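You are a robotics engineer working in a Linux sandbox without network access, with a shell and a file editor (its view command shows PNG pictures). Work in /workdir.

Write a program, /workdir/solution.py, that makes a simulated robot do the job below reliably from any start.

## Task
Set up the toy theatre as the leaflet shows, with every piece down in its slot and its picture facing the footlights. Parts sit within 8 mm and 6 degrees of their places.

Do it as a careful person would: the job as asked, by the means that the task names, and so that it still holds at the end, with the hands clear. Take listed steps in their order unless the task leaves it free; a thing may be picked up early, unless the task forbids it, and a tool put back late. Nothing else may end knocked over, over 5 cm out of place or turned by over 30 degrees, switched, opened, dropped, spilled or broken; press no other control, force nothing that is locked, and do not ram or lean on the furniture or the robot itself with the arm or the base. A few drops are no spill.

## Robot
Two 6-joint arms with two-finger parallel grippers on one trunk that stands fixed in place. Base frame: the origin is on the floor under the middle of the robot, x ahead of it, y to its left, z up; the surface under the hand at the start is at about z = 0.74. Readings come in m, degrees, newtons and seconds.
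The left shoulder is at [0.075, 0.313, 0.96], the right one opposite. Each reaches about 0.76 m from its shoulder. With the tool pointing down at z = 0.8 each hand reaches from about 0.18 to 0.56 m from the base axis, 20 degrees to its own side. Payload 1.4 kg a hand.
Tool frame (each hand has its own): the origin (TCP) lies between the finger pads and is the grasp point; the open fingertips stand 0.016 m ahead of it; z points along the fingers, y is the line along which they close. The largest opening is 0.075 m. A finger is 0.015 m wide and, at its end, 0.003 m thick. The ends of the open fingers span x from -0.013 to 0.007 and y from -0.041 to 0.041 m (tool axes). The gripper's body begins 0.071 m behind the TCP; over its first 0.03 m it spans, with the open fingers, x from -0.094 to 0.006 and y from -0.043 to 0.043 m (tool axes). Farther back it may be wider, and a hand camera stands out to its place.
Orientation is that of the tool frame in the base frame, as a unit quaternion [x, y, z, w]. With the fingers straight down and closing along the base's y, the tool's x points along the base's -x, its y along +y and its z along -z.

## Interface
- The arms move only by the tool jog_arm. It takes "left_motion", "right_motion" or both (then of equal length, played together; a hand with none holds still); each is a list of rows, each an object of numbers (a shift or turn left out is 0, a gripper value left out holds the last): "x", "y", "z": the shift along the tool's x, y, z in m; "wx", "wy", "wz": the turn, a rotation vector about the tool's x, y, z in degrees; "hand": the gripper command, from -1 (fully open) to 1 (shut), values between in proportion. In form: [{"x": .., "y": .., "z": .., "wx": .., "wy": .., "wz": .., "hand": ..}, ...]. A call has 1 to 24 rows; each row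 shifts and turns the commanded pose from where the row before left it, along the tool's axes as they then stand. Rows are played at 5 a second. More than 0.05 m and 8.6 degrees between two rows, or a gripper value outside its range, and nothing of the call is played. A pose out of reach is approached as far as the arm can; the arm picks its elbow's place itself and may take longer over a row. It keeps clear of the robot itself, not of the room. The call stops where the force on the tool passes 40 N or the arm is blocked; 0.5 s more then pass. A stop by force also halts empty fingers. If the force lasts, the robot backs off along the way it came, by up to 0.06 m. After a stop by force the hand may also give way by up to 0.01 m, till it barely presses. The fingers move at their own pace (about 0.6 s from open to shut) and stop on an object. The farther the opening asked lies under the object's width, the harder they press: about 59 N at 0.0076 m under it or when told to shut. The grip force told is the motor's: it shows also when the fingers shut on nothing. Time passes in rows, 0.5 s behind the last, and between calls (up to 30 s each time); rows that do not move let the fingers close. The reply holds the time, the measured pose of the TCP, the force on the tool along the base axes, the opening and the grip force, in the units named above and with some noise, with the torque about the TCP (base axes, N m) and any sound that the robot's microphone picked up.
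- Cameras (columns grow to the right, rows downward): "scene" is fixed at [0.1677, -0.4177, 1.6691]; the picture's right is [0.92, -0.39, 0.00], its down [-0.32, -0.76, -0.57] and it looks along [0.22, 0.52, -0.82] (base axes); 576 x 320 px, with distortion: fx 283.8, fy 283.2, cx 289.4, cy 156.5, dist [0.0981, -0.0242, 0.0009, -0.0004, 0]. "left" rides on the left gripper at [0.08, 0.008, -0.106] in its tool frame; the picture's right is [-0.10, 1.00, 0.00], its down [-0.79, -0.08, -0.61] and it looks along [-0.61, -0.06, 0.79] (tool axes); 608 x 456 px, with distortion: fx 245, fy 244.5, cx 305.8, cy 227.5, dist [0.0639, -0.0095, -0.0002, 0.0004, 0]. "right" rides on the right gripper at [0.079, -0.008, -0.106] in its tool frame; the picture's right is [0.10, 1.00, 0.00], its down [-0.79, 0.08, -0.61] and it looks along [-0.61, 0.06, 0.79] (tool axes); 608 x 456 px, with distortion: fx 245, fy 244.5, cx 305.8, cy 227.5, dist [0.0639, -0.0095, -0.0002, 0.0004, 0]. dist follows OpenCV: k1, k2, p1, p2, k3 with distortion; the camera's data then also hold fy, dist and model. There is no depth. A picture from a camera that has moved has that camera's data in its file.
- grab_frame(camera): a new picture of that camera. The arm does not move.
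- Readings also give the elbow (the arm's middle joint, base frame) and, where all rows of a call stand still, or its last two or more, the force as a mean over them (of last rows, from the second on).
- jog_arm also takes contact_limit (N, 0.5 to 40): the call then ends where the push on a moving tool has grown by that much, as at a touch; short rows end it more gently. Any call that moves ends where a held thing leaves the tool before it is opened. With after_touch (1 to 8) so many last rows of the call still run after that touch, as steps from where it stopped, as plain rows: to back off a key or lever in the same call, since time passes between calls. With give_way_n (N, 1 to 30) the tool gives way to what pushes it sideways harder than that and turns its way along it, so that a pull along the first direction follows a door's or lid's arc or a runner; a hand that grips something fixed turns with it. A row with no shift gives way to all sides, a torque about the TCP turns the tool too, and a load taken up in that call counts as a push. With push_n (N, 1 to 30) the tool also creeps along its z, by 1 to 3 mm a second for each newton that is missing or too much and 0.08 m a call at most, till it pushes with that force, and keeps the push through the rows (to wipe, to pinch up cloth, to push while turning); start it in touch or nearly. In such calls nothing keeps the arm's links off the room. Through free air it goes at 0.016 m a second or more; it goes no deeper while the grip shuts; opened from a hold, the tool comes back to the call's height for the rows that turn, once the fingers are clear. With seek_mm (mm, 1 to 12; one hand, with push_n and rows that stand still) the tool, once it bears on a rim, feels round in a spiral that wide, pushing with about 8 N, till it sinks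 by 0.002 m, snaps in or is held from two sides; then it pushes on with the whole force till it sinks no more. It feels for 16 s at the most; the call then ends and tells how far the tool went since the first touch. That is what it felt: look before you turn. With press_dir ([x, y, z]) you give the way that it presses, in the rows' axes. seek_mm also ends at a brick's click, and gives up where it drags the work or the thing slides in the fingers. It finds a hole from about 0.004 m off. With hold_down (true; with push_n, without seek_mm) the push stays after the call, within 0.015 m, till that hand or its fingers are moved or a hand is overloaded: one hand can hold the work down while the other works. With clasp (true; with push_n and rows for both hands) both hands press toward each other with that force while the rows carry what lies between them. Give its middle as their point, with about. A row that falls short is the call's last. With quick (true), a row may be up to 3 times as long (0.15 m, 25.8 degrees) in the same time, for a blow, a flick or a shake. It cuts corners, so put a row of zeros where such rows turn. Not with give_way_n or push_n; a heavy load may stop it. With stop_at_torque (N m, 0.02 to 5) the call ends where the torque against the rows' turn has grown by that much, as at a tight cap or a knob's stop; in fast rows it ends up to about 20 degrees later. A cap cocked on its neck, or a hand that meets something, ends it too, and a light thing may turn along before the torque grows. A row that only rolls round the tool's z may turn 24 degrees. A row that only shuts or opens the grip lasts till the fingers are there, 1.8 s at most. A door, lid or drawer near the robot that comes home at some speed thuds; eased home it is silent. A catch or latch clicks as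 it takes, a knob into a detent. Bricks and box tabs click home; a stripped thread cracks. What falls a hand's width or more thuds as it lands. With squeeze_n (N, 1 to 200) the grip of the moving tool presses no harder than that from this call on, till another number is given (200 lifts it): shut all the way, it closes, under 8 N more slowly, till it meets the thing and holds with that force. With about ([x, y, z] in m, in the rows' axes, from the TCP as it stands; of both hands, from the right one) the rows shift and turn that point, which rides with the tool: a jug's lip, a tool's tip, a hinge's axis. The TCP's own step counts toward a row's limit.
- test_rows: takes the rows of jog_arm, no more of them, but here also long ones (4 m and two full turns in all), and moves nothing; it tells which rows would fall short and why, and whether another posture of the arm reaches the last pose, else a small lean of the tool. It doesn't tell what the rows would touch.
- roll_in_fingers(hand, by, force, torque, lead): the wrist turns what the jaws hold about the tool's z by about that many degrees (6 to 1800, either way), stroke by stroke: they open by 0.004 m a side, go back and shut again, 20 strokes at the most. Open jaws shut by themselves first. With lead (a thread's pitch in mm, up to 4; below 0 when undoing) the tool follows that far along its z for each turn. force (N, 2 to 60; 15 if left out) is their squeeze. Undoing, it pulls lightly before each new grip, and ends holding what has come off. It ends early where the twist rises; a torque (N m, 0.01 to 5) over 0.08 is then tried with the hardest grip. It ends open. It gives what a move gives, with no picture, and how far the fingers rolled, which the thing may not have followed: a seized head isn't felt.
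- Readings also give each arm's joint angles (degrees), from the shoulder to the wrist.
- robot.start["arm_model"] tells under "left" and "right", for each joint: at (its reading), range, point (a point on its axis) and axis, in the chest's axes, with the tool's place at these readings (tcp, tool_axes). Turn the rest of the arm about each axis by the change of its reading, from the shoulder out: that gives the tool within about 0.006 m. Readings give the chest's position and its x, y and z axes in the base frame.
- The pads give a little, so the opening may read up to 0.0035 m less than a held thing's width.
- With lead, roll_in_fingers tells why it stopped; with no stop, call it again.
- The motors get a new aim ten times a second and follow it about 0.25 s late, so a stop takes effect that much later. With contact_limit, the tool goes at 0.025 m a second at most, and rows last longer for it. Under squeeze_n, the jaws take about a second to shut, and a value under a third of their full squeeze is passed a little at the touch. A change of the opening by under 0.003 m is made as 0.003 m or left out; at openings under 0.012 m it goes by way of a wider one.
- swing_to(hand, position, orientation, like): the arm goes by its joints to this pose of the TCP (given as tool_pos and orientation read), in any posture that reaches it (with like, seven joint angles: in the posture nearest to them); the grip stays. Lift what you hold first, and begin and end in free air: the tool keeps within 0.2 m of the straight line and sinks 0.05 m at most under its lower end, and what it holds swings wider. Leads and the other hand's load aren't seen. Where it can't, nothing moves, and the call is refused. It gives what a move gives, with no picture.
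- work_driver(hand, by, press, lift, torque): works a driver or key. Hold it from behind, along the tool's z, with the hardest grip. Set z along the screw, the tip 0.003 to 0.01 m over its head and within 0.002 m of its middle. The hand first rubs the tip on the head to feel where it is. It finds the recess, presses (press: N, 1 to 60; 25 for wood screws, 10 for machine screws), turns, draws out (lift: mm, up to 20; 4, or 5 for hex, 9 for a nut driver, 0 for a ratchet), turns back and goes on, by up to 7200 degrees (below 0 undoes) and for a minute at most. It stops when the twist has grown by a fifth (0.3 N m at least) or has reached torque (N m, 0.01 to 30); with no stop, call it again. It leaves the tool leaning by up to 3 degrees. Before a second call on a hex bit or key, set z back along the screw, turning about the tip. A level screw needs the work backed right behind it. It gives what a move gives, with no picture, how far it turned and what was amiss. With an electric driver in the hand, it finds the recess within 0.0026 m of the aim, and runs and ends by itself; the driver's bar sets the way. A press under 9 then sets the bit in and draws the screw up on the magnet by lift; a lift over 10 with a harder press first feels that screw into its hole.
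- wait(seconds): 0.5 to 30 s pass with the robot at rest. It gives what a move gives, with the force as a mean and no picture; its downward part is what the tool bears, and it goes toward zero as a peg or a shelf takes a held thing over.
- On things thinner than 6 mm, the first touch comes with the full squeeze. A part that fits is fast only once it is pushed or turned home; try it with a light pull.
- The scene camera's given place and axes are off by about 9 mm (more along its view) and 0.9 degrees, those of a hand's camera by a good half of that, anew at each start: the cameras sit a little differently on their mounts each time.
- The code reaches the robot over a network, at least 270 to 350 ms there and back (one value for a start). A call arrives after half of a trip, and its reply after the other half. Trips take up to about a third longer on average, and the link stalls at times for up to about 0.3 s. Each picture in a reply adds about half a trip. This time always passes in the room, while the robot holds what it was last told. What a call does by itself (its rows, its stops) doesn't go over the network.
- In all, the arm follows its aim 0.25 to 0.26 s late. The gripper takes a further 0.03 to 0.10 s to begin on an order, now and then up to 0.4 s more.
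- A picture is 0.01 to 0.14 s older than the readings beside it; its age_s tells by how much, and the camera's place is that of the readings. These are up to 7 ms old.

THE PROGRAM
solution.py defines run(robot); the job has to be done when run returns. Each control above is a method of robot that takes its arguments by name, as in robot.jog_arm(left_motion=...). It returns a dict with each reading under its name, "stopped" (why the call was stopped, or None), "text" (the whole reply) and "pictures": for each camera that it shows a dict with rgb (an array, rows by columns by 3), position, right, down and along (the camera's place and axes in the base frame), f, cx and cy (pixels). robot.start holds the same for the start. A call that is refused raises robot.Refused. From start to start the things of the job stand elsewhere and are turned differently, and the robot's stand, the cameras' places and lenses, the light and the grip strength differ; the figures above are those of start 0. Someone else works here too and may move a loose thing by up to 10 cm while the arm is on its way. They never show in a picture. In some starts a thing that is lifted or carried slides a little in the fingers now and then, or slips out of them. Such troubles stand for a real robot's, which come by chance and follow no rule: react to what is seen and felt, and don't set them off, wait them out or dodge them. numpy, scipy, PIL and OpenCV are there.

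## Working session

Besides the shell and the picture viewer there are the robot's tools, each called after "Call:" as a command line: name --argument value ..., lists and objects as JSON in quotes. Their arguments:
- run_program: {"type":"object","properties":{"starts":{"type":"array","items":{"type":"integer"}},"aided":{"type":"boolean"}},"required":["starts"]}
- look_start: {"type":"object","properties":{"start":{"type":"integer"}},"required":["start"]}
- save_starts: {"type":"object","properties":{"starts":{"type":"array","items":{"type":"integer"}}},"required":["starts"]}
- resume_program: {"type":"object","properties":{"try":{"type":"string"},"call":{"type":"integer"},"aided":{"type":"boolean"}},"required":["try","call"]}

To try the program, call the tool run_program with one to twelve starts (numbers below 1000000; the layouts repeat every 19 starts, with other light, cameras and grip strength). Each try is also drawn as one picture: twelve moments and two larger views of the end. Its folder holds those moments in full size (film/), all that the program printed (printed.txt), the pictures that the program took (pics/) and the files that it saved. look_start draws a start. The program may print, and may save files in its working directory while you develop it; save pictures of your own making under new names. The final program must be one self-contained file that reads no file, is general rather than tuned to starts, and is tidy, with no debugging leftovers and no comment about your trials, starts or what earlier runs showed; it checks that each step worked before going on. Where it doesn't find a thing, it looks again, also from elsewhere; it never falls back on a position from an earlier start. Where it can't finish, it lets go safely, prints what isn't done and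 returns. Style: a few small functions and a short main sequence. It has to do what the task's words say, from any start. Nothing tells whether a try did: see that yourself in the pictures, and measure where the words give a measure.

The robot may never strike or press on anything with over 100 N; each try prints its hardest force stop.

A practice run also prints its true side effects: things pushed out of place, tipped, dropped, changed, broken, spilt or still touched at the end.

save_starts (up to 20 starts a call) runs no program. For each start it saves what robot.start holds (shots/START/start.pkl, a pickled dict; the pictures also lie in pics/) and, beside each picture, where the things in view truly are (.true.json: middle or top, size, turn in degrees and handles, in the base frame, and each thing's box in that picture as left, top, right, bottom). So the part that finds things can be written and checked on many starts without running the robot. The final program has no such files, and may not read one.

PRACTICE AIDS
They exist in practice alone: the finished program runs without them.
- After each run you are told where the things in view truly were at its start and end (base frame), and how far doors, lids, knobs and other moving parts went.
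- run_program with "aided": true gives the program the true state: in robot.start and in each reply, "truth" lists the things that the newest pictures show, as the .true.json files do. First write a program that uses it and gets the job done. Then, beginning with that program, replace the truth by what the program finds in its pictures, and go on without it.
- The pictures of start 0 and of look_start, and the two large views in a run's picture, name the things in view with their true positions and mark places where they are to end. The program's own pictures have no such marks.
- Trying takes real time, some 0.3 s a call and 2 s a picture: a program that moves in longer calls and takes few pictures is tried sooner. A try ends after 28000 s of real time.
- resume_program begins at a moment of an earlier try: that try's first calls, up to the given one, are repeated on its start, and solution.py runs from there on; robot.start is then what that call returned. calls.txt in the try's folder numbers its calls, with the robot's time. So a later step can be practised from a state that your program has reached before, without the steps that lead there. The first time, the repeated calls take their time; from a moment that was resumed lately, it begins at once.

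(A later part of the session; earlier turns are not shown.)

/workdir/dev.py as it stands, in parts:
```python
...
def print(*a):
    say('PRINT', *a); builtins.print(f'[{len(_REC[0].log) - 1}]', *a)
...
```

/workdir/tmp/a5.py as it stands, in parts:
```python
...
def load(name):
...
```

```bash
cd /workdir && cat src/80_grips* src/84_fallen* src/85_finding*; cat dev.py
```

```text
# ---------------------------------------------------------------- choosing grips
# Costs come in arrays with a row for each arm and a column for each grip. What can't be done costs infinity.

REGRIP, HANDOVER = 5.0, 9.0


def tool_at(point, y, z):
    pose = rigid(point)
    pose[:3, :3] = np.c_[np.cross(y, z), y, z]
    return pose


def spots_near_outline(shape, step, least, most):
    """Points of a grid in a cutout's middle plane that lie so far outside its outline."""
    spots = step * np.stack(np.meshgrid(np.arange(-75, 76), np.arange(-15, 101), [0.0]), -1).reshape(-1, 3)
    away = shape.read(shape.field, spots)
    return spots[(away > least) & (away < most)]


def face_grips(shape):
    """Grips that pinch a cutout by its faces: the best one for each slant of the hand and each stretch of the outline."""
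    spots = spots_near_outline(shape, 0.004, -0.015, 0.005)
    pad = np.stack(np.meshgrid([-0.009, -0.003, 0.003], [0.0], [-0.006, 0.001, 0.008, 0.014]), -1).reshape(-1, 3)
    hand, best = hand_balls(0.005), {}
    for slant, flip in product(range(-110, 111, 10), (1, -1)):
        turn = tool_at(np.zeros(3), flip * UP, np.array([np.sin(slant * DEG), -np.cos(slant * DEG), 0]))
        cover = np.mean(shape.read(shape.field, spots[:, None] + carried(turn, pad)) < -0.001, 1)
        balls = spots[:, None] + carried(turn, hand[:, :3])
        body = (shape.distance(balls) - hand[:, 3])[:, hand[:, 2] < -0.06].min(1)
        over_foot = (balls[..., 1] - hand[:, 3]).min(1)
        faults = 3 * (1 - cover) + 12 * np.abs(spots[:, 0]) + 0.003 * abs(slant) + 0.008 / np.clip(over_foot, MM, 0.02)
        for i in sorted(np.flatnonzero((cover > 0.45) & (body > 0.008) & (over_foot > 0.004)), key=lambda i: -faults[i]):
            best[(slant, flip, *np.round(10 * spots[i, :2] / norm(shape.high - shape.low)))] = shifted(turn, spots[i]), faults[i], 0.005
    return list(best.values())


def edge_grips(shape):
    """Grips that take a fallen cutout from above by two opposite edges: the best one for each part of it."""
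    def away(points):
        return shape.read(shape.field, points)

    spots = spots_near_outline(shape, 0.002, 0.0035, 0.006)
    outward = unit(np.stack([away(spots + step) - away(spots - step) for step in 0.003 * np.eye(3)], -1))
    bend = np.abs(sum(away(spots + sign * 0.008 * np.cross(outward, UP)) - away(spots) for sign in (-1, 1)))
    middles, ways, widths = (spots[:, None] + spots) / 2, unit(spots[:, None] - spots), cdist(spots, spots) - away(spots)[:, None] - away(spots)
    square = (ways * outward[:, None]).sum(2) * (away(spots[:, None] + 0.008 * ways) > 0.007)
    faults = 6 + 30 * (2 - square - square.T) + 300 * (bend[:, None] + bend) + 30 * norm(middles - shape.middle)
    pairs = np.argwhere((np.minimum(square, square.T) > 0.95) & (widths > 0.012) & (widths < 0.067) & (away(middles) < -0.004) & (faults < 11))
    best = {(*np.round(middles[i, j] / 0.03), *np.round(ways[i, j])): (i, j) for i, j in pairs[np.argsort(-faults[tuple(pairs.T)])]}
    return [(tool_at(middles[at], ways[at], side * UP) @ rigid(turn=(0, slant * DEG, 0)) @ rigid((0, 0, -0.017 - 0.07 * MM * abs(slant))),
             faults[at] + 0.05 * abs(slant), widths[at]) for at in best.values() for side in (-1, 1) for slant in (-20, 0, 20)]


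def lamp_grips():
    """Grips that take a footlight by its barrel, or else by its bulb or its peg."""
    kinds = [(slant, 0.0075, 0.0125, 0, 2 * LAMP.RADIUS) for slant in range(-40, 41, 10)]
    kinds += [(sign * slant, 0.01, 0.0115, 1, 2 * LAMP.RADIUS) for slant in range(45, 70, 5) for sign in (-1, 1)]
    kinds += [(sign * slant, 0.007, 0.01, 1, 2 * LAMP.RADIUS) for slant in range(70, 131, 10) for sign in (-1, 1)]
    kinds += [(slant, LAMP.BULB, 0.012, 4, 2 * LAMP.BULB_RADIUS) for slant in range(-40, 41, 10)]
    kinds += [(slant, -0.0105, 0.01, 1, 2 * LAMP.PEG_RADIUS) for slant in range(80, 211, 10)]
    return [(rigid((0, height, 0), (0, 0, slant * DEG)) @ tool_at((0, back, 0), UP, [0, -1, 0]), fault + 0.01 * abs(slant), width)
            for slant, height, back, fault, width in kinds]


def fitting_slots(name):
    """The slots or sockets that a part fits, as names of boards and places on them."""
    if name in LAMPS:
        return [('stage', standing(*place)) for place in LAMP_SEATS] + [(board, standing(*LAMP_STOCK)) for board in HOLDERS]
    own = CUTOUTS[name]
    if len(own.tabs) > 1:
        fits = [(own, 0)]
    else:
        fits = [(piece, middle) for piece in CUTOUTS.values() for middle, length in piece.tabs if 0 <= length - own.tabs[0][1] <= 10]
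    return [(board, standing(x + middle, y) @ rigid(turn=(0, turn, 0)))
            for piece, middle in fits for board, x, y in (piece.stock, ('stage', *piece.seat)) for turn in (0, np.pi)]


class Part:
    """Something to be seated: its place on the stage, the turns that leave it as it is, and its grips (tool poses in its own axes)."""

    def __init__(self, name, place):
        self.name, self.shape, self.seat, self.slots = name, SHAPES[name], standing(*place), fitting_slots(name)
        self.is_lamp, self.depth = self.shape is LAMP, -self.shape.low[1]
        self.turns = np.array([rigid(turn=(0, turn * DEG, 0)) for turn in range(0, 360 if self.is_lamp else 1, 10)])
        self.grips, self.faults, self.widths = map(np.array, zip(*(lamp_grips() if self.is_lamp else face_grips(self.shape) + edge_grips(self.shape))))
        self.points = self.shape.balls()[0]
        self.outline = self.points[::1 + len(self.points) // 40]
        self.feet = self.points[self.points[:, 1] < self.points[:, 1].min() + MM]

    @contextmanager
    def trying(self, index):
        """A grip that leads to trouble, and those like it, become less likely to be chosen again."""
        try:
            yield
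        except Trouble:
            grip = self.grips[index]
            self.faults += 1.5 * ((norm(self.grips[:, :3, 3] - grip[:3, 3]) < 0.02) & (self.grips[:, :3, 2] @ grip[:3, 2] > 0.96))
            raise

    @cached_property
    def hands(self):
        return np.array([carried(grip, hand_balls(width + AJAR / 2)[:, :3]) for grip, width in zip(self.grips, self.widths)])

    def handover_costs(self, grip, width):
        """For each turn and grip, the cost of taking it while the other hand has the given one."""
        hand = hand_balls(width + AJAR / 2)
        gaps = [(cdist(self.hands.reshape(-1, 3), carried(turn.T @ grip, hand[:, :3])) - hand[:, 3]).min(1) for turn in self.turns]
        gaps = (np.reshape(gaps, (len(gaps), -1, len(hand))) - hand[:, 3]).min(2)
        return np.where(gaps > (0.006 if self.is_lamp else 0.012), HANDOVER + 0.08 / np.clip(gaps, MM, 0.05), np.inf)

    @cached_property
    def all_handover_costs(self):
        return np.array([self.handover_costs(grip, width).min(0) for grip, width in zip(self.grips, self.widths)])


def strain(space, poses):
    """What speaks against each column of tool poses: nearness to a joint's limit or to a thing."""
    q = space.arm.reach(poses)
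    room, clear = space.arm.room(q).min(0), np.zeros(q.shape[1])
    reached = room > 2 * DEG
    clear[reached] = space.clearance(q[:, reached].reshape(-1, 6)).reshape(len(q), -1).min(0)
    return np.where(clear > 1.5 * MM, 10 * MM / np.maximum(clear, MM) + 8 * DEG / np.maximum(room, DEG), np.inf)


def working_strain(arm, part, tools, width):
    """The strain of taking a part, or of leaving it, with the tool at each of these poses."""
    space = Space(arm, None, width + AJAR, without=arm.scene.things[part.name])
    poses = np.array([tools, shifted(tools, UP * (part.depth + 0.008)), tools @ BACK_OFF]).reshape(3, -1, 4, 4)
    return strain(space, poses).reshape(tools.shape[:-2])


def costs_at(shop, part, pose):
    costs, widths = np.zeros((2, len(part.grips))), np.round(part.widths / 0.003) * 0.003
    for (row, arm), width in product(enumerate(shop.arms.values()), set(widths)):
        costs[row, widths == width] = working_strain(arm, part, pose @ part.turns[:, None] @ part.grips[widths == width], width).min(0)
    return costs


def best_turn(arm, part, pose, index=None):
    """The strain of a grip, or of the one that the hand has, on a part at a pose; and the turn of the part that suits it best."""
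    grip, width = arm.grip() if index is None else (part.grips[index], part.widths[index])
    costs = working_strain(arm, part, pose @ part.turns @ grip, width)
    return costs.min(), part.turns[np.argmin(costs)]


def gap_around(shop, points, but):
    return min(shape.distance(carried(inverse(pose), points)).min()
               for shape, pose in [(thing.shape, thing.pose()) for thing in shop.things.values() if thing not in but] + [STAND])


def rests(shop, part):
    """Where a part can wait while the grip is changed: the free slots or sockets that fit it, as boards and places on them."""
    places = [(shop.things[name], place) for name, place in part.slots]
    return [(board, place) for board, place in places
            if gap_around(shop, carried(board.pose() @ place, part.points), (shop.things[part.name], board)) > 0.015]


def by_rests(shop, part, seating):
    """For each rest: its board and place, the costs of leaving the part there, and the cost of going on from there to the seat."""
    for board, place in rests(shop, part):
        leaving = costs_at(shop, part, board.pose() @ place)
        yield board, place, leaving, REGRIP + (board is shop.things['stage']) + (leaving + part.faults + seating).min()


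def with_handover(part, seating):
    return np.minimum(seating, (part.all_handover_costs + (part.faults + seating[::-1])[:, None]).min(2))


def first_grip(shop, part):
    """The cost of the cheapest way from where a part is to its seat, and the arm and the index of the grip that it begins with."""
    taking = costs_at(shop, part, shop.things[part.name].pose()) + part.faults
    onward = seating = costs_at(shop, part, shop.things['stage'].pose() @ part.seat)
    if np.isfinite(taking.min()) and (taking + onward).min() > taking.min() + seating.min() + REGRIP:
        onward = np.min([seating] + [leaving + rest for _, _, leaving, rest in by_rests(shop, part, seating)], 0)
    for handovers in (1, 2):
        if (taking + onward).min() > taking.min() + seating.min() + handovers * HANDOVER + 2:
            onward = with_handover(part, onward)
    side, index = np.unravel_index(np.argmin(taking + onward), taking.shape)
    return (taking + onward).min(), list(shop.arms.values())[side], index


def random_poses(low, high, count):
    poses = np.tile(np.eye(4), (count, 1, 1))
    poses[:, :3, :3], poses[:, :3, 3] = Rotation.from_quat(RNG.standard_normal((count, 4))).as_matrix(), RNG.uniform(low, high, (count, 3))
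    return poses


def meeting(giver, taker, grip, width):
    """A posture in which one arm holds a thing out so that the other can take it with this grip."""
    thing = giver.load
    tools = random_poses((0.22, -0.25, 0.88), (0.5, 0.25, 1.2), 60000)
    ways = [np.array([poses, poses @ BACK_OFF]) for poses in (tools, tools @ thing.local @ grip)]
    postures = [arm.reach(way) for arm, way in zip((giver, taker), ways)]
    room = np.minimum(giver.room(postures[0]), taker.room(postures[1])).min(0)
    good = np.argsort(-room)[:min(250, (room > 5 * DEG).sum())]
    spaces = Space(giver), Space(taker, None, width + AJAR, without=thing)
    costs = sum(3 * strain(space, way[:, good]) for space, way in zip(spaces, ways)) + norm((postures[0][0, good] - giver.q) * LEVERS)
    for i in good[np.argsort(costs)][:np.isfinite(costs).sum()]:
        (mine, radii), theirs = giver.balls(postures[0][:, i]), taker.balls(postures[1][:, i], width + AJAR)
        radii = radii + 0.015 * (np.arange(len(radii)) >= len(radii) - LINK_BALLS)
        if gap_between((mine.reshape(-1, 3), np.tile(radii, 2)), (theirs[0].reshape(-1, 3), np.tile(theirs[1], 2))) > 0.004:
            return postures[0][0, i]
    raise Trouble('the hands have no place to meet')


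# ---------------------------------------------------------------- where a fallen cutout may lie

class Backdrop:
    """A view, set against what the known things alone would look like: for each ink and spot, how much that speaks for the ink."""
    STEP, SCATTER, TOP_LIGHT = 2, np.float32([0.15, 0.04, 0.06]), np.float32([0.12, -0.02, -0.02])

    def __init__(self, view):
        self.view, self.back = view, inverse(view.frame.pose())
        spots = np.stack(np.meshgrid(*(np.arange(0, size, self.STEP) for size in view.size)), -1)
        self.depth, ink = (x.reshape(spots.shape[:2]) for x in view.frame.scene.cast(view.frame.pose()[:3, 3], view.rays(spots)))
        seen = cv2.GaussianBlur(view.tones, (0, 0), 1)[::self.STEP, ::self.STEP]
        clear = view.shows(spots) & (ink != INK['unknown']) & (ink != INK['paper'])
        inks = tones(PALETTE) + np.median((seen - tones(PALETTE)[ink])[clear], 0) if clear.any() else tones(PALETTE)
        grounds = inks.copy()
        for kind in np.flatnonzero(np.bincount(ink[clear]) > 1000):
            grounds[kind] = np.median(seen[clear & (ink == kind)], 0)
        unlike_ground = cv2.erode(self.unlike(seen, grounds[ink]), np.ones((3, 3)))
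        inks += self.TOP_LIGHT
        inks[INK['ply']] = grounds[INK['pine']]
        self.favour = np.array([np.maximum(unlike_ground - self.unlike(seen, tone, 1 if kind in UNPAINTED else 2.2), -1.5) * clear
                                for kind, tone in enumerate(inks)])

    def unlike(self, seen, tone, leeway=1):
        return np.log(leeway + np.minimum((((seen - tone) / self.SCATTER / leeway) ** 2).sum(-1), 40))

    def evidence(self, poses, points, inks):
        """How much the view speaks for a cutout at each pose, given points of it and the inks of its picture there."""
        poses = self.back @ poses
        local = np.float32(points @ np.swapaxes(poses[:, :3, :3], 1, 2) + poses[:, None, :3, 3])
        column, row = np.moveaxis(np.clip(self.view.project(local), 0, self.view.size - 1).astype(np.int32) // self.STEP, -1, 0)
        facing = -(unit(poses[:, :3, 3]) * poses[:, :3, 2]).sum(1)
        favour = self.favour[np.where(facing[:, None] > 0, inks, INK['ply']), row, column]
        return (favour * (local[..., 2] > 0.03) * (local[..., 2] < self.depth[row, column] + 0.01)).mean(1) * np.sqrt(np.abs(facing))


def on_ground(scene, shape, poses):
    """The poses, raised or lowered till the shape touches the table or a board."""
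    points, radii = shape.balls()
    points = points @ np.swapaxes(poses[:, :3, :3], 1, 2) + poses[:, None, :3, 3]
    return shifted(poses, (ground_level(scene, points) + radii - points[..., 2]).max(1)[:, None] * UP)


def settle(thing):
    """A cutout that lies touches the ground wherever it is close to it."""
    points, radii = thing.shape.balls()
    points = carried(thing.pose(), points)
    gaps = points[:, 2] - radii - ground_level(thing.scene, points)
    touching = np.abs(gaps) < 3.5 * MM
    if touching.any() and abs(thing.pose()[2, 2]) > 0.7:
        thing.scene.know(np.array([carried_twists(thing.twists(), point)[2] for point in points[touching]]), -gaps[touching], 1.5 * MM)


def likely_pose(shop, part, backdrops):
    """The pose of a lost cutout that explains the pictures best: lying, leaning or standing in a slot."""
    def evidence(poses):
        middles = poses[:, :3, :3] @ shape.middle + poses[:, :3, 3]
        beyond = norm((middles - np.clip(middles, TABLE_SPOTS.min(0), TABLE_SPOTS.max(0)))[:, :2])
        prior = -0.5 * norm(middles - shop.last_places[part.name]) - 3 * (middles[:, 2] - TABLE_Z) - 30 * beyond
        return prior + sum(np.concatenate([one.evidence(some, points, inks) for some in np.array_split(poses, len(poses) // 5000 + 1)]) for one in backdrops)

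    def varied(poses, shift, turn):
        turns = Rotation.from_rotvec(RNG.standard_normal((len(poses), 3)) * turn).as_matrix()
        out = poses @ rigid(shape.middle)
        out[:, :3, :3] = turns @ out[:, :3, :3]
        return on_ground(shop.scene, shape, shifted(out, RNG.standard_normal((len(poses), 3)) * shift) @ rigid(-shape.middle))

    shape, count = part.shape, 60000
    points = RNG.permutation(spots_near_outline(shape, 0.002, -1, -0.002))[:120]
    inks = shape.read(shape.picture, points)
    flat = np.array([rigid(turn=(0, 0, turn * DEG)) @ rigid(turn=(flip, 0, 0)) @ rigid(-shape.middle) for turn in range(360) for flip in (0, np.pi)])
    poses = shifted(flat[RNG.integers(len(flat), size=count)], RNG.uniform(TABLE_SPOTS.min(0), TABLE_SPOTS.max(0), (count, 3)))
    poses = varied(poses, 0, RNG.choice([0, 0, 15, 45], (count, 1)) * DEG * [1, 1, 0])
    poses = poses[np.argsort(-evidence(poses))[:300]]
    scores = evidence(poses)
    for size in np.geomspace(1, 0.1, 30):
        tries = varied(np.repeat(poses, 8, 0), 0.015 * size, size * DEG * np.where(RNG.uniform(size=(8 * len(poses), 1)) < 0.5, [0, 0, 20], 15))
        options = np.c_[scores, evidence(tries).reshape(-1, 8)]
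        poses = np.concatenate([poses[:, None], tries.reshape(-1, 8, 4, 4)], 1)[np.arange(len(poses)), options.argmax(1)]
        order = np.argsort(-options.max(1))[:max(20, int(0.9 * len(poses)))]
        poses, scores = poses[order], options.max(1)[order]
    poses = np.array([poses[0]] + [shop.things[name].pose() @ place for name, place in part.slots])
    return poses[np.argmax(evidence(poses))]


# ---------------------------------------------------------------- finding things

AROUND = unit(np.array([(np.cos(turn), np.sin(turn), 1.1) for turn in np.arange(6) * np.pi / 3]))


def survey(shop):
    """Looks over the table with both hands. The turns of the wrists also show how the arms stand off their readings."""
    for arm in shop.arms.values():
        for swing, roll in SIDES[arm.side] * np.array([(-45, -60), (-10, -80), (15, 30)]):
            shop.go(arm, np.array([swing, -8, 95, 80, 0, roll]) * DEG)
            shop.look(arm.side)
        shop.rest(arm)


def find_boards(shop):
    """Makes sure that it is known where the stage and the holders stand."""
    for attempt in range(3):
        if shop.lost - {'leaflet'}:
            shop.look('scene')
        for name in sorted(shop.lost - {'leaflet'}):
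            if name in shop.lost:
                last = shop.things[name].pose()[:2, 3] if name in shop.things else LIKELY[name][:2]
                shop.watch(shop.free_arms(), np.r_[last, 0.8] + RNG.uniform(-0.15, 0.15, (20, 3)) * [1, 1, 0], AROUND[3 - attempt], 0.35)
    if shop.lost - {'leaflet'}:
        raise Trouble(f'not found: {", ".join(shop.lost)}')


def from_above():
    return UP + RNG.uniform(-0.5, 0.5, 3) * [1, 1, 0]


def find_lamp(shop, part):
    """Takes a close look at whatever may be a bulb, and then at the parts of the table that no picture has shown."""
    def beyond(candidates, place, radius):
        return [(contrast, other) for contrast, other in candidates if norm(other[:2] - place[:2]) > radius]

    known = [shop.things[other].pose()[:3, 3] for other in LAMPS if other in shop.things]
    visited = list(known)
    for _ in range(20):
        for place in visited:
            shop.bulbs = beyond(shop.bulbs, place, 0.035)
        contrast, place = max(shop.bulbs, key=lambda bulb: bulb[0], default=(0, None))
        if contrast > 0.25 or (contrast and len(shop.unseen) < 10):
            view = shop.watch(shop.free_arms(), place + np.array([[0, 0, 0], [0, 0, -0.015]]), from_above(), 0.17)
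            if search_lamp(view, part.name, [bulb for _, bulb in bulbs(view) if norm(bulb - place) < 0.06][:4]):
                return
            visited.append(place)
        else:
            if not len(shop.unseen):
                shop.unseen, visited = TABLE_SPOTS, list(known)
            count = len(shop.unseen)
            shop.watch(shop.free_arms(), over_ground(shop.scene, RNG.permutation(shop.unseen)[:40], 0.012), AROUND, 0.35)
            shop.unseen = shop.unseen[:0] if len(shop.unseen) == count else shop.unseen
    raise Trouble(f'the {part.name} was not found')


def find_cutout(shop, part):
    """Looks at where the pictures so far put a lost cutout, till one of them shows its edges there."""
    for arm in shop.free_arms():
        shop.rest(arm)
    backdrops = [Backdrop(shop.look('scene'))]
    pose = likely_pose(shop, part, backdrops)
    for _ in range(8):
        facings = [from_above()] if abs(pose[2, 2]) > 0.7 else [pose[:3, 2], -0.6 * pose[:3, 2]]
        view = shop.watch(shop.free_arms(), carried(pose, part.outline), facings, 0.2 + 0.3 * norm(part.shape.high))
        backdrops.append(Backdrop(view))
        pose = likely_pose(shop, part, backdrops)
        if search(view, part.name, [pose], spread([6, 6, 3], 4), 15):
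            return settle(shop.things[part.name])
    raise Trouble(f'the {part.name} was not found')


def examine(shop, arm, part, pose, others_goal=None):
    """Looks closely at a part that is, or will be, at a pose; at its picture if that can be seen."""
    normal = pose[:3, 2]
    facings = unit(AROUND - 0.4 * UP) if part.is_lamp else np.array([normal, -0.6 * normal])
    return shop.watch([arm], carried(pose, part.outline), facings, 0.15 + 0.3 * norm(part.shape.high), others_goal)


def confirm(shop, view, thing):
    """Goes on only if a view shows a thing where it is thought to be. If not, it counts as lost."""
    root = thing.parent if isinstance(thing.parent, Frame) else thing
    if shop.holding(root):
        if view.shares.get(root, 1) < 0.55:
            raise Trouble(f'the {root.name} is not seen in the hand')
    elif (view if root in view.shares else shop.look('scene')).shares.get(root, 0) < 0.6:
        shop.lose(root)
        raise Trouble(f'the {root.name} is not seen where it was')
import pickle, time as _time, os, traceback, builtins
np.set_printoptions(linewidth=200, suppress=True, precision=2)
class Recorder:
    def __init__(self, robot):
        self.robot, self.start, self.Refused, self.log, self.t = robot, robot.start, robot.Refused, [('start', {}, self.strip(robot.start))], 0
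    def strip(self, r):
        return dict(r, pictures={c: {k: v for k, v in p.items() if k != 'rgb'} for c, p in r.get('pictures', {}).items()})
    def __getattr__(self, name):
        def call(**kw):
            try: r = getattr(self.robot, name)(**kw)
            except self.robot.Refused as e:
                self.log.append((name, kw, dict(refused=str(e)))); raise
            self.log.append((name, kw, self.strip(r))); self.t = r.get('time_s', self.t)
            if r.get('stopped') or 'heard' in r.get('text', '').lower() or 'sound' in r.get('text', '').lower(): say('!!', r.get('stopped'), '|', r['text'].split('time_s')[0][-300:].replace('\n', ' '))
            return r
        return call
    def save(self): pickle.dump(self.log, open('log.pkl', 'wb')); pickle.dump((_SNAPS, _MOVES), open('snaps.pkl', 'wb'))
def overlay(view, name):
    im = cv2.resize(np.uint8(np.clip(view.rgb * (0.7 + 0.3 * view.clear[..., None]), 0, 255)), None, fx=1.5, fy=1.5, interpolation=cv2.INTER_CUBIC)
    for f in view.__dict__.get('fits', []):
        for s, g in zip(view.project(f.edges.points()), f.good):
            cv2.circle(im, (int((s[0] + .5) * 24 - 8), int((s[1] + .5) * 24 - 8)), 10, (0, 255, 0) if g else (255, 0, 255), -1, cv2.LINE_AA, 4)
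    cv2.imwrite(name, im[..., ::-1], [cv2.IMWRITE_JPEG_QUALITY, 85])
_accept = View.accept
def _logged_accept(self, fit):
    self.__dict__.setdefault('fits', []).append(fit); _accept(self, fit)
View.accept = _logged_accept
_look = Workshop.look
class _Pickler(pickle.Pickler):
    def persistent_id(self, x):
        if isinstance(x, Recorder): return 'robot'
        if isinstance(x, (Shape, Lamp)): return next(n for n, s in SHAPES.items() if s is x)
        if isinstance(x, type) and x.__name__ in ('Workshop', 'Scene', 'Frame', 'Linkage', 'Arm', 'Servo'): return 'class ' + x.__name__
        if isinstance(x, dict) and x.get("pictures") and any("rgb" in p for p in x["pictures"].values()): return ('reading', Recorder.strip(None, x))
def snapshot(shop, name):
    import io, zlib
    f = io.BytesIO(); _Pickler(f).dump(shop); _SNAPS[name] = zlib.compress(f.getvalue(), 1)
_SNAPS = {}
def _logged_look(self, camera, *a, **k):
    snapshot(self, (len(self.robot.log) - (1 if a else 0), camera))
    view = _look(self, camera, *a, **k); n = len(self.robot.log) - 1
    loads = {a.load for a in self.arms.values()}
    say(f'look {camera}', ' '.join(f'{m.name[:7]}:{f:.2f}' for m, f in view.shares.items() if m.parent is None or m in loads or f < .65), 'LOST' * bool(self.lost), *self.lost,
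        *[f'grip{mmdeg(twist_between(_GRIP[0], inverse(t.local)))}' for t in loads if t and _GRIP], *[f'seat{where(self)}' for t in loads if t and _PART])
    if hasattr(view, 'rgb'): overlay(view, f'v{n:03d}_{camera}.jpg')
    return view
Workshop.look = _logged_look
_REC, _GRIP, _PART = [], [], []
def where(shop):
    part, board, place = _PART; return mmdeg(twist_between(board.pose() @ place, shop.things[part.name].pose()))
def say(*a):
    r = _REC[0]
    with open('dev.txt', 'a') as f: builtins.print(f'[{len(r.log) - 1} {r.t:.0f}s]', *a, file=f)
def print(*a):
    say('PRINT', *a); builtins.print(f'[{len(_REC[0].log) - 1}]', *a)
def mmdeg(t): return np.round(t / spread(1, 1), 1)
def _brief(x):
    if isinstance(x, Arm): return x.side
    if isinstance(x, (Part, Frame)): return x.name
    if isinstance(x, np.ndarray) and x.shape == (4, 4): return f'{np.round(x[:3, 3] * 1000)}'
    if isinstance(x, tuple): return '(' + ' '.join(map(_brief, x)) + ')'
    if isinstance(x, (float, np.floating)): return f'{x:.3g}'
    if isinstance(x, (str, int, np.integer, bool, np.bool_)): return str(x)
    return '-' if x is None else ''
def _trace(name, result=False):
    f = globals()[name]
    def g(*a, **k):
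        if name == 'insert': _PART[:] = a[2:5]
        if name in ('take', 'hand_over', 'lay_down'): _PART[:] = []
        if name == 'hold': _GRIP[:] = [a[2]]
        if name == 'grasp': G = a[2].grips[a[3]]; say('  grip', np.round(G[:3, 3] * 1000), 'z', G[:3, 2], 'y', G[:3, 1])
        if not result: say(name.upper(), *map(_brief, a))
        t = _time.process_time(); out = f(*a, **k)
        if name == 'grasp': say('  got', mmdeg(twist_between(G, out)), 'gap', a[1].gap)
        if result and (out is not None or name != 'better_place'): say(' ', name, *map(_brief, a), '->', _brief(out), f'cpu {_time.process_time() - t:.1f}')
        return out
    globals()[name] = g
for _n in ('take', 'hand_over', 'lay_down', 'insert', 'slide', 'find_lamp', 'find_cutout', 'finish', 'grasp', 'hold', 'check_slot'): _trace(_n)
for _n in ('first_grip', 'better_place', 'search_lamp', 'raised', 'likely_pose'): _trace(_n, True)
_line = Arm.line
def _logged_line(self, goals, *a, **k):
    _line(self, goals, *a, **k); e = np.reshape(goals, (-1, 4, 4))[-1]
    say('  line', self.side, 'miss', np.round((self.pose()[:3, 3] - e[:3, 3]) * 1000, 1), mmdeg(twist_between(e, self.pose()))[3:], 'F', self.reading.get(self.side + '_force'))
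Arm.line = _logged_line
_follow, _MOVES = Arm.follow, []
def _logged_follow(self, postures, free=True, **k):
    m = dict(side=self.side, q0=self.q, aim0=self.aim, postures=np.array(postures), free=free, servo=self.servo.values.copy(), load=self.load and self.load.name)
    _follow(self, postures, free, **k); _MOVES.append(dict(m, n=len(self.robot.log) - 1, q=self.q, aim=self.aim))
Arm.follow = _logged_follow
def recorded(body):
    def run(robot):
        rec = Recorder(robot); _REC[:] = [rec]; t = _time.time()
        try: body(rec)
        except Exception: say(traceback.format_exc()); builtins.print(traceback.format_exc()[-900:])
        rec.save(); builtins.print('calls', len(rec.log), 'robot', round(rec.t), 'real', round(_time.time() - t), 'cpu', round(_time.process_time()))
    return run
run = recorded(run)
```

```bash
cd /workdir && cat tmp/tap.py; ls runs/015_start34 | head -30; wc -l runs/015_start34/dev.txt; cut -c1-230 runs/015_start34/dev.txt | head -150
```

```text
import sys,re
for run in sys.argv[1:]:
    L=open(f'/workdir/runs/{run}/dev.txt').read().splitlines(); print('=====',run); n=0
    for i,l in enumerate(L):
        if 'INSERT' in l: print(' '.join(l.split()[:1]+l.split()[3:]), '|', G); n=0
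        if '  grip [' in l: G=l.split('grip')[1]
        if 'raised' in l and 'look' in L[i-1] and 'line' in L[i-2]:
            n+=1
            if n<=12: print('    ',re.sub(r' +',' ',L[i-1].split('seat')[-1]),'F',L[i-2].split('F')[-1],'miss',re.sub(r' +',' ',L[i-2].split('miss')[1].split('F')[0]))
calls.txt
dev.txt
film
film.png
log.pkl
pics
printed.txt
snaps.pkl
solution.py
v000_left.jpg
v000_right.jpg
v000_scene.jpg
v002_left.jpg
v004_left.jpg
v006_left.jpg
v009_right.jpg
v011_right.jpg
v013_right.jpg
v016_left.jpg
v019_left.jpg
v021_left.jpg
v023_right.jpg
v025_left.jpg
v027_right.jpg
v029_right.jpg
v031_right.jpg
v033_left.jpg
v035_right.jpg
v038_right.jpg
v040_right.jpg
253 runs/015_start34/dev.txt
[0 0s] look scene left ho:0.94 right h:0.90 leaflet:0.82 LOST stage
[0 0s] look left left ho:0.96 right h:1.00 stage:1.00 
[0 0s] look right right h:0.97 stage:1.00 leaflet:1.00 
[2 14s] look left right h:0.95 stage:0.99 left ho:0.96 leaflet:0.77 
[4 17s] look left stage:1.00 left ho:0.93 leaflet:0.66 
[6 22s] look left right h:0.92 left ho:0.97 stage:0.98 leaflet:0.71 
[9 29s] look right right h:0.99 stage:1.00 left ho:0.85 leaflet:0.75 
[11 32s] look right right h:0.96 leaflet:1.00 
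[13 36s] look right right h:0.94 stage:1.00 left ho:0.84 leaflet:1.00 
[14 40s] FIND_LAMP  first footlight
[16 43s] look left left ho:0.90 
[16 43s]   search_lamp  first footlight  -> False cpu 0.0
[19 54s] look left stage:0.95 leaflet:0.82 
[19 54s]   search_lamp  first footlight  -> True cpu 1.0
[19 54s] FIND_LAMP  second footlight
[21 59s] look left left ho:0.91 leaflet:1.00 
[23 63s] look right right h:0.96 first f:0.74 leaflet:0.87 
[25 69s] look left stage:0.95 right h:0.99 left ho:1.00 first f:0.87 leaflet:0.84 
[27 76s] look right  
[29 84s] look right left ho:0.97 stage:0.93 right h:0.97 first f:0.81 leaflet:0.84 
[31 90s] look right right h:0.89 stage:0.94 left ho:0.88 first f:0.94 leaflet:0.89 
[33 95s] look left right h:0.92 stage:0.99 first f:0.98 leaflet:1.00 
[33 95s]   search_lamp  second footlight  -> False cpu 0.0
[35 100s] look right right h:0.61 ship:0.04 cliff:0.55 arch:0.53 first f:0.60 leaflet:0.94 
[35 100s]   search_lamp  second footlight  -> False cpu 1.8
[38 112s] look right  
[38 112s]   search_lamp  second footlight  -> False cpu 0.0
[40 118s] look right right h:0.94 
[40 118s]   search_lamp  second footlight  -> False cpu 0.9
[42 124s] look right  
[42 124s]   search_lamp  second footlight  -> False cpu 0.0
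[44 128s] look right right h:0.89 
[44 128s]   search_lamp  second footlight  -> False cpu 0.0
[46 133s] look left stage:0.91 left ho:0.90 right h:0.99 
[46 133s]   search_lamp  second footlight  -> False cpu 0.0
[48 137s] look left stage:0.96 left ho:0.97 leaflet:0.87 
[48 137s]   search_lamp  second footlight  -> False cpu 0.0
[50 142s] look right right h:0.91 stage:0.96 leaflet:0.87 
[50 142s]   search_lamp  second footlight  -> False cpu 0.9
[53 154s] look right right h:0.90 ship:0.58 stage:0.96 left ho:0.79 first f:0.77 leaflet:0.89 
[54 154s] look left stage:0.98 left ho:0.97 leaflet:0.86 
[56 164s] look right right h:0.88 left ho:0.93 stage:0.96 leaflet:0.88 
[58 169s] look right right h:0.92 left ho:0.92 stage:0.99 leaflet:0.83 
[60 176s] look left left ho:0.94 right h:0.83 stage:1.00 
[60 176s]   search_lamp  second footlight  -> True cpu 1.3
[60 176s]   first_grip  first footlight -> (5.61 right 9) cpu 0.2
[60 176s]   first_grip  second footlight -> (42 left 23) cpu 2.7
[60 176s]   first_grip  first footlight -> (5.61 right 9) cpu 0.3
[60 176s]   first_grip  second footlight -> (41.9 left 23) cpu 1.0
[60 176s]   first_grip  first footlight -> (5.61 right 9) cpu 0.3
[60 176s]   first_grip  second footlight -> (41.9 left 23) cpu 1.0
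[60 176s]   first_grip  first footlight -> (5.61 right 9) cpu 0.3
[60 176s] TAKE  first footlight
[60 176s]   first_grip  first footlight -> (5.61 right 9) cpu 0.3
[60 176s]   grip [ 8. 18.  0.] z [-0.71 -0.71  0.  ] y [0. 0. 1.]
[60 176s] GRASP  right first footlight 9 [0. 0. 0.]
[64 193s] look right stage:0.84 left ho:0.99 first f:0.86 leaflet:0.72 
[66 195s] look right stage:0.85 left ho:1.00 first f:0.89 leaflet:0.70 
[67 198s]   line right miss [ 0.5 -0.1  1.1] [ 0.  -0.2  0.3] F [-4.6, -3.3, 0.6]
[68 199s]   got [-11.2   3.8   9.5 106.3  -0.1 105.8] gap 0.0162
[68 199s] HOLD right first footlight [-6. 19.  4.]
[69 201s]   line right miss [-1.8 -1.5 -8.4] [ 0.2  0.8 -0. ] F [0.6, 0.4, -3.0]
[69 201s] INSERT  right first footlight stage [  60. -100.    0.]
[71 207s] look right stage:0.96 left ho:0.92 leaflet:1.00 first f:0.92  grip[ 2.5  0.   0.7  0.1  2.5 -0.1] seat[ -2.1  43.   -0.8   3.7 159.4  -0.8]
[73 209s] look right stage:0.95 left ho:0.91 leaflet:0.93 first f:0.91  grip[ 2.8  0.  -0.1  0.   2.5 -0. ] seat[  1.9  22.9   3.1  -0.6 160.   -0.2]
[74 211s]   line right miss [-0.  -0.8 -1.7] [-0.3  0.3  0.1] F [-0.5, 0.8, -0.6]
[75 211s] look right stage:0.93 left ho:0.92 leaflet:1.00 first f:0.91  grip[ 2.9 -0.  -0.4 -0.   2.5  0.1] seat[  1.1  16.6   2.7  -0.8 160.5  -0.3]
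[76 214s]   line right miss [1.4 0.2 0.2] [-0.  -0.2  0.3] F [0.0, -0.3, 1.1]
[77 214s] look right stage:0.94 left ho:0.91 first f:0.88  grip[ 3.2 -0.1 -0.9 -0.1  2.8  0.2] seat[ -0.3   3.5  -0.7   0.4 159.8  -0.6]
[77 214s]   raised first footlight [305. 101. 791.] [304. 101. 788.] -> 0.00353 cpu 0.0
[78 216s]   line right miss [-0.7  1.7  1.4] [-0.4 -0.4 -0.6] F [-1.9, -2.7, 2.3]
[78 216s]   raised first footlight [303. 103. 788.] [304. 101. 788.] -> 0.000484 cpu 0.0
[80 219s]   line right miss [2.5 1.2 1.5] [ 0.4 -0.6 -0.2] F [1.3, 1.9, -1.2]
[80 219s] CHECK_SLOT  first footlight stage [  60. -100.    0.]
[81 219s] look left left ho:0.95 right h:0.83 stage:1.00 second :0.96 
[83 224s] look right stage:0.98 left ho:0.88 leaflet:1.00 
[83 224s]   raised first footlight [  59. -100.   -0.] [  60. -100.    0.] -> -0.000233 cpu 0.0
[83 224s]   first_grip  second footlight -> (42 left 23) cpu 0.7
[83 224s] TAKE  second footlight
[83 224s]   first_grip  second footlight -> (42 left 23) cpu 0.7
[83 224s]   grip [10.  7.  0.] z [-1. -0.  0.] y [0. 0. 1.]
[83 224s] GRASP  left second footlight 23 [0. 0. 0.]
[86 230s] look left left ho:1.00 stage:1.00 second :0.02 
[86 230s] PRINT second footlight: the second footlight is not seen where it was
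[86 230s] FIND_LAMP  second footlight
[88 234s] look left left ho:0.92 stage:0.98 
[88 234s]   search_lamp  second footlight  -> True cpu 2.2
[88 234s]   first_grip  second footlight -> (43.4 left 23) cpu 0.8
[88 234s] TAKE  second footlight
[88 234s]   first_grip  second footlight -> (43.4 left 23) cpu 0.8
[88 234s]   grip [10.  7.  0.] z [-1. -0.  0.] y [0. 0. 1.]
[88 234s] GRASP  left second footlight 23 [0. 0. 0.]
[91 242s] look left stage:0.97 left ho:1.00 second :0.00 right h:0.92 
[91 242s] PRINT second footlight: the second footlight is not seen where it was
[91 242s] FIND_LAMP  second footlight
[94 250s] look left left ho:0.88 
[94 250s]   search_lamp  second footlight  -> True cpu 1.1
[94 250s]   first_grip  second footlight -> (45 left 23) cpu 0.7
[94 250s] TAKE  second footlight
[94 250s]   first_grip  second footlight -> (45 left 23) cpu 0.7
[94 250s]   grip [10.  7.  0.] z [-1. -0.  0.] y [0. 0. 1.]
[94 250s] GRASP  left second footlight 23 [0. 0. 0.]
[97 260s] look left stage:0.95 left ho:1.00 right h:0.98 second :0.00 
[97 260s] PRINT second footlight: the second footlight is not seen where it was
[97 260s] FIND_LAMP  second footlight
[99 263s] look left left ho:0.94 stage:1.00 right h:1.00 
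[99 263s]   search_lamp  second footlight  -> True cpu 1.2
[99 263s]   first_grip  second footlight -> (46.4 left 23) cpu 0.8
[99 263s] TAKE  second footlight
[99 263s]   first_grip  second footlight -> (46.4 left 23) cpu 0.8
[99 263s]   grip [10.  7.  0.] z [-1. -0.  0.] y [0. 0. 1.]
[99 263s] GRASP  left second footlight 23 [0. 0. 0.]
[102 270s] look left stage:0.98 left ho:1.00 second :0.02 right h:0.89 
[102 270s] PRINT second footlight: the second footlight is not seen where it was
[102 270s] FIND_LAMP  second footlight
[104 274s] look left left ho:1.00 stage:0.97 leaflet:1.00 
[104 274s]   search_lamp  second footlight  -> True cpu 2.2
[104 274s]   first_grip  second footlight -> (48 left 23) cpu 0.8
[104 274s] TAKE  second footlight
[104 274s]   first_grip  second footlight -> (48 left 23) cpu 0.8
[104 274s]   grip [10.  7.  0.] z [-1. -0.  0.] y [0. 0. 1.]
[104 274s] GRASP  left second footlight 23 [0. 0. 0.]
[107 282s] look left stage:0.98 left ho:1.00 second :0.02 
[107 282s] PRINT second footlight: the second footlight is not seen where it was
[107 282s] FIND_LAMP  second footlight
[109 286s] look left left ho:0.88 stage:0.81 right h:0.88 leaflet:1.00 
[109 286s]   search_lamp  second footlight  -> True cpu 1.2
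[109 286s]   first_grip  second footlight -> (49.5 left 23) cpu 0.8
[109 286s] TAKE  second footlight
[109 286s]   first_grip  second footlight -> (49.5 left 23) cpu 0.8
[109 286s]   grip [10.  7.  0.] z [-1. -0.  0.] y [0. 0. 1.]
[109 286s] GRASP  left second footlight 23 [0. 0. 0.]
[112 295s] look left stage:0.97 left ho:1.00 second :0.02 right h:0.90 
[112 295s] PRINT second footlight: the second footlight is not seen where it was
[112 295s] FIND_LAMP  second footlight
[114 298s] look left left ho:0.95 right h:0.83 
[114 298s]   search_lamp  second footlight  -> True cpu 2.5
[114 298s]   first_grip  second footlight -> (50.9 left 23) cpu 0.7
[114 298s] TAKE  second footlight
[114 298s]   first_grip  second footlight -> (50.9 left 23) cpu 0.7
[114 298s]   grip [10.  7.  0.] z [-1. -0.  0.] y [0. 0. 1.]
[114 298s] GRASP  left second footlight 23 [0. 0. 0.]
[117 306s] look left stage:0.97 left ho:1.00 second :0.00 right h:0.93 
[117 306s] PRINT second footlight: the second footlight is not seen where it was
[117 306s] FIND_LAMP  second footlight
[119 311s] look left left ho:0.93 
[119 311s]   search_lamp  second footlight  -> True cpu 1.5
[119 311s]   first_grip  second footlight -> (48.3 left 27) cpu 0.9
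[119 311s] TAKE  second footlight
[119 311s]   first_grip  second footlight -> (48.3 left 27) cpu 1.0
```

```bash
cd /workdir && cat runlib.py
```

```text
"""Loads a run: logged replies with pictures, and snapshots of the workshop before each look."""
import os, pickle, glob, cv2, io, zlib
class Run:
    def __init__(s, path, snaps=None):
        s.path=os.path.abspath(path) if '/' in path else glob.glob(f'/workdir/runs/{path}*')[0]; s.L=pickle.load(open(s.path+'/log.pkl','rb'))
        files=sorted(glob.glob(s.path+'/pics/*.png'),key=lambda f:int(f.split('/')[-1].split('_')[0]))
        s.files={(0,c):f'{s.path}/pics/000_{c}.png' for c in ('scene','left','right')}
        s.files.update(zip([(i,c) for i,x in enumerate(s.L) if i for c in x[2].get('pictures',{})],files[3:]))
        f=snaps or s.path+'/snaps.pkl'
        if os.path.exists(f): s.snaps,s.moves=pickle.load(open(f,'rb'))
    def reply(s,i):
        r=dict(s.L[i][2]); r['pictures']={c:dict(p,rgb=cv2.imread(s.files[i,c])[...,::-1].copy()) for c,p in r.get('pictures',{}).items()}; return r
    def shop(s,i,C,camera=None):
        """The workshop before look i, with the classes of namespace C; and camera, picture."""
        camera=camera or next(iter(s.L[i][2]['pictures']))
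        class U(pickle.Unpickler):
            def persistent_load(u,p):
                if p=='robot': return None
                if isinstance(p,tuple): return p[1]
                return C[p[6:]] if p.startswith('class ') else C['SHAPES'][p]
        return U(io.BytesIO(zlib.decompress(s.snaps[i,camera]))).load(),camera,s.reply(i)['pictures'][camera]
```

```bash
cd /workdir && cut -c1-230 runs/015_start34/dev.txt | sed -n 150,253p; cat m4.py; cat runs/015_start34/printed.txt | tail -5
```

```text
[119 311s]   first_grip  second footlight -> (48.3 left 27) cpu 1.0
[119 311s]   grip [9. 4. 0.] z [-0.94  0.34  0.  ] y [0. 0. 1.]
[119 311s] GRASP  left second footlight 27 [0. 0. 0.]
[122 322s] look left stage:0.20 left ho:0.98 right h:0.88 second :0.48 LOST stage
[122 322s] PRINT second footlight: the second footlight is not seen where it was
[123 322s] look scene left ho:0.97 right h:0.88 lightho:0.37 leaflet:0.82 stage:0.88 
[123 322s] FIND_LAMP  second footlight
[124 328s] PRINT second footlight: the left arm was stopped: out of reach
[124 328s] FIND_LAMP  second footlight
[126 334s] look left left ho:0.93 
[126 334s]   search_lamp  second footlight  -> True cpu 1.8
[126 334s]   first_grip  second footlight -> (50 left 27) cpu 1.0
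[126 334s] TAKE  second footlight
[126 334s]   first_grip  second footlight -> (50 left 27) cpu 1.0
[126 334s]   grip [9. 4. 0.] z [-0.94  0.34  0.  ] y [0. 0. 1.]
[126 334s] GRASP  left second footlight 27 [0. 0. 0.]
[129 344s] look left stage:0.58 left ho:0.98 right h:0.90 second :0.24 
[129 344s] PRINT second footlight: the second footlight is not seen where it was
[129 344s] FIND_LAMP  second footlight
[131 349s] look left left ho:0.96 
[131 349s]   search_lamp  second footlight  -> True cpu 6.1
[131 349s]   first_grip  second footlight -> (51.3 left 27) cpu 0.9
[131 349s] TAKE  second footlight
[131 349s]   first_grip  second footlight -> (51.3 left 27) cpu 0.9
[131 349s]   grip [9. 4. 0.] z [-0.94  0.34  0.  ] y [0. 0. 1.]
[131 349s] GRASP  left second footlight 27 [0. 0. 0.]
[134 362s] look left stage:0.38 left ho:0.98 right h:0.89 second :0.12 LOST stage
[134 362s] PRINT second footlight: the second footlight is not seen where it was
[135 362s] look scene left ho:0.96 right h:0.89 lightho:0.39 leaflet:0.81 stage:0.87 
[135 362s] FIND_LAMP  second footlight
[137 369s] look left stage:0.98 left ho:0.99 leaflet:0.90 
[137 369s]   search_lamp  second footlight  -> False cpu 0.0
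[139 376s] look right right h:0.88 left ho:0.86 stage:0.97 leaflet:0.81 
[141 381s] look right right h:0.93 stage:0.98 leaflet:0.83 
[144 390s] look left left ho:0.93 right h:0.89 stage:0.97 leaflet:0.99 
[147 400s] look left left ho:0.87 leaflet:0.64 
[149 404s] look right right h:0.84 cliff:0.56 stage:0.95 left ho:0.88 leaflet:0.91 
[150 408s] !! stopped in row 6 (right hand): the arm was blocked; the commanded pose is now the measured one | 
[150 408s] PRINT second footlight: the right arm was stopped: stopped in row 6 (right hand): the arm was blocked; the commanded pose is now the measured one
[150 408s] FIND_LAMP  second footlight
[153 416s] look right right h:0.91 left ho:0.88 stage:0.94 leaflet:0.97 
[156 427s] look right stage:1.00 left ho:0.91 right h:0.75 leaflet:0.92 
[158 434s] look right left ho:0.87 stage:0.96 right h:0.99 leaflet:0.90 
[161 443s] look left left ho:0.95 stage:0.97 leaflet:0.84 
[163 451s] look right right h:0.95 
[166 464s] look left left ho:0.94 right h:0.90 stage:0.98 leaflet:0.92 
[168 472s] look right right h:0.83 stage:0.95 left ho:0.97 leaflet:0.86 
[170 480s] look right stage:0.96 right h:0.76 left ho:0.81 tree:0.55 leaflet:0.94 
[172 487s] look right right h:0.84 stage:0.91 left ho:0.81 leaflet:0.63 
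[175 496s] look left right h:0.83 stage:0.72 leaflet:0.90 
[175 496s]   search_lamp  second footlight  -> False cpu 0.8
[177 500s] look right right h:0.76 arch:0.57 left ho:0.88 stage:0.93 leaflet:0.93 
[177 500s]   search_lamp  second footlight  -> False cpu 1.6
[179 509s] look left left ho:0.89 
[179 509s]   search_lamp  second footlight  -> True cpu 3.3
[179 509s]   first_grip  second footlight -> (52.5 left 23) cpu 1.0
[179 509s] TAKE  second footlight
[179 509s]   first_grip  second footlight -> (52.5 left 23) cpu 1.0
[179 509s]   grip [10.  7.  0.] z [-1. -0.  0.] y [0. 0. 1.]
[179 509s] GRASP  left second footlight 23 [0. 0. 0.]
[182 521s] look left stage:0.98 right h:0.96 left ho:0.94 second :0.00 
[182 521s] PRINT second footlight: the second footlight is not seen where it was
[182 521s] FIND_LAMP  second footlight
[184 524s] look left stage:0.96 left ho:0.98 leaflet:1.00 
[184 524s]   search_lamp  second footlight  -> False cpu 0.0
[186 530s] look left right h:0.79 stage:0.96 leaflet:0.84 
[188 534s] look left right h:0.88 stage:0.99 leaflet:0.85 
[190 538s] look left right h:0.92 
[193 547s] look left left ho:0.85 castle:0.65 stage:0.83 leaflet:0.65 
[196 555s] look right right h:0.99 leaflet:0.99 
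[198 561s] look left left ho:0.86 
[200 568s] look right right h:0.96 left ho:0.94 stage:1.00 leaflet:0.93 
[203 576s] look left left ho:0.92 
[203 576s]   search_lamp  second footlight  -> True cpu 1.5
[203 576s]   first_grip  second footlight -> (54.1 left 23) cpu 0.8
[203 576s] TAKE  second footlight
[203 576s]   first_grip  second footlight -> (54.1 left 23) cpu 0.9
[203 576s]   grip [10.  7.  0.] z [-1. -0.  0.] y [0. 0. 1.]
[203 576s] GRASP  left second footlight 23 [0. 0. 0.]
[207 589s] look left stage:0.98 right h:0.96 left ho:0.94 second :0.00 
[207 589s] PRINT second footlight: the second footlight is not seen where it was
[207 589s] FIND_LAMP  second footlight
[209 592s] look left right h:0.86 left ho:0.94 stage:0.93 
[209 592s]   search_lamp  second footlight  -> True cpu 3.4
[209 592s]   first_grip  second footlight -> (53.4 left 27) cpu 0.9
[209 592s] TAKE  second footlight
[209 592s]   first_grip  second footlight -> (53.4 left 27) cpu 0.8
[209 592s]   grip [9. 4. 0.] z [-0.94  0.34  0.  ] y [0. 0. 1.]
[209 592s] GRASP  left second footlight 27 [0. 0. 0.]
[212 602s] look left left ho:0.94 stage:0.14 right h:0.88 second :0.51 LOST stage
[212 602s] PRINT second footlight: the second footlight is not seen where it was
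[213 602s] look scene right h:0.94 left ho:0.96 leaflet:0.82 stage:0.89 
[213 602s] FIND_LAMP  second footlight
[215 610s] look left left ho:0.94 
[215 610s]   search_lamp  second footlight  -> True cpu 3.2
[215 610s]   first_grip  second footlight -> (54.6 left 27) cpu 0.9
[215 610s] TAKE  second footlight
[215 610s]   first_grip  second footlight -> (54.6 left 27) cpu 0.8
[215 610s]   grip [9. 4. 0.] z [-0.94  0.34  0.  ] y [0. 0. 1.]
[215 610s] GRASP  left second footlight 27 [0. 0. 0.]
[218 621s] look left stage:0.54 left ho:0.95 right h:0.92 second :0.17 
[218 621s] PRINT second footlight: the second footlight is not seen where it was
[218 621s] FINISH  
[220 629s] PRINT Not done: second footlight, teal wave, blue wave, ship, castle, lighthouse, tree, cliff, sky, arch
import sys,cv2,numpy as np
fs=sys.argv[2:]; ims=[cv2.imread(f) for f in fs]
h=max(i.shape[0] for i in ims); w=max(i.shape[1] for i in ims)
cols=2 if len(ims)<=4 else 3
sc=min(1,1800/(cols*w))
out=np.zeros((int(h*sc)*((len(ims)+cols-1)//cols),int(w*sc)*cols,3),np.uint8)
for k,(f,i) in enumerate(zip(fs,ims)):
    i=cv2.resize(i,(int(i.shape[1]*sc),int(i.shape[0]*sc)),interpolation=cv2.INTER_AREA); cv2.putText(i,f.split('/')[-1],(5,16),0,.55,(0,255,255),1)
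    y,x=k//cols*int(h*sc),k%cols*int(w*sc); out[y:y+i.shape[0],x:x+i.shape[1]]=i
cv2.imwrite(sys.argv[1],out)
[207] second footlight: the second footlight is not seen where it was
[212] second footlight: the second footlight is not seen where it was
[218] second footlight: the second footlight is not seen where it was
[220] Not done: second footlight, teal wave, blue wave, ship, castle, lighthouse, tree, cliff, sky, arch
calls 221 robot 629 real 560 cpu 192
```

```bash
cd /workdir && python3 m4.py tmp/m.jpg runs/015_start34/v060_left.jpg runs/015_start34/v086_left.jpg runs/015_start34/v088_left.jpg runs/015_start34/v091_left.jpg; python3 - <<'E'
import json,glob
for f in glob.glob('shots/15/pics/*scene*.true.json'):
    for t in json.load(open(f)):
        print(t if isinstance(t,str) else {k:t[k] for k in t if k!='box'})
E
```

```text
time_s
things
```

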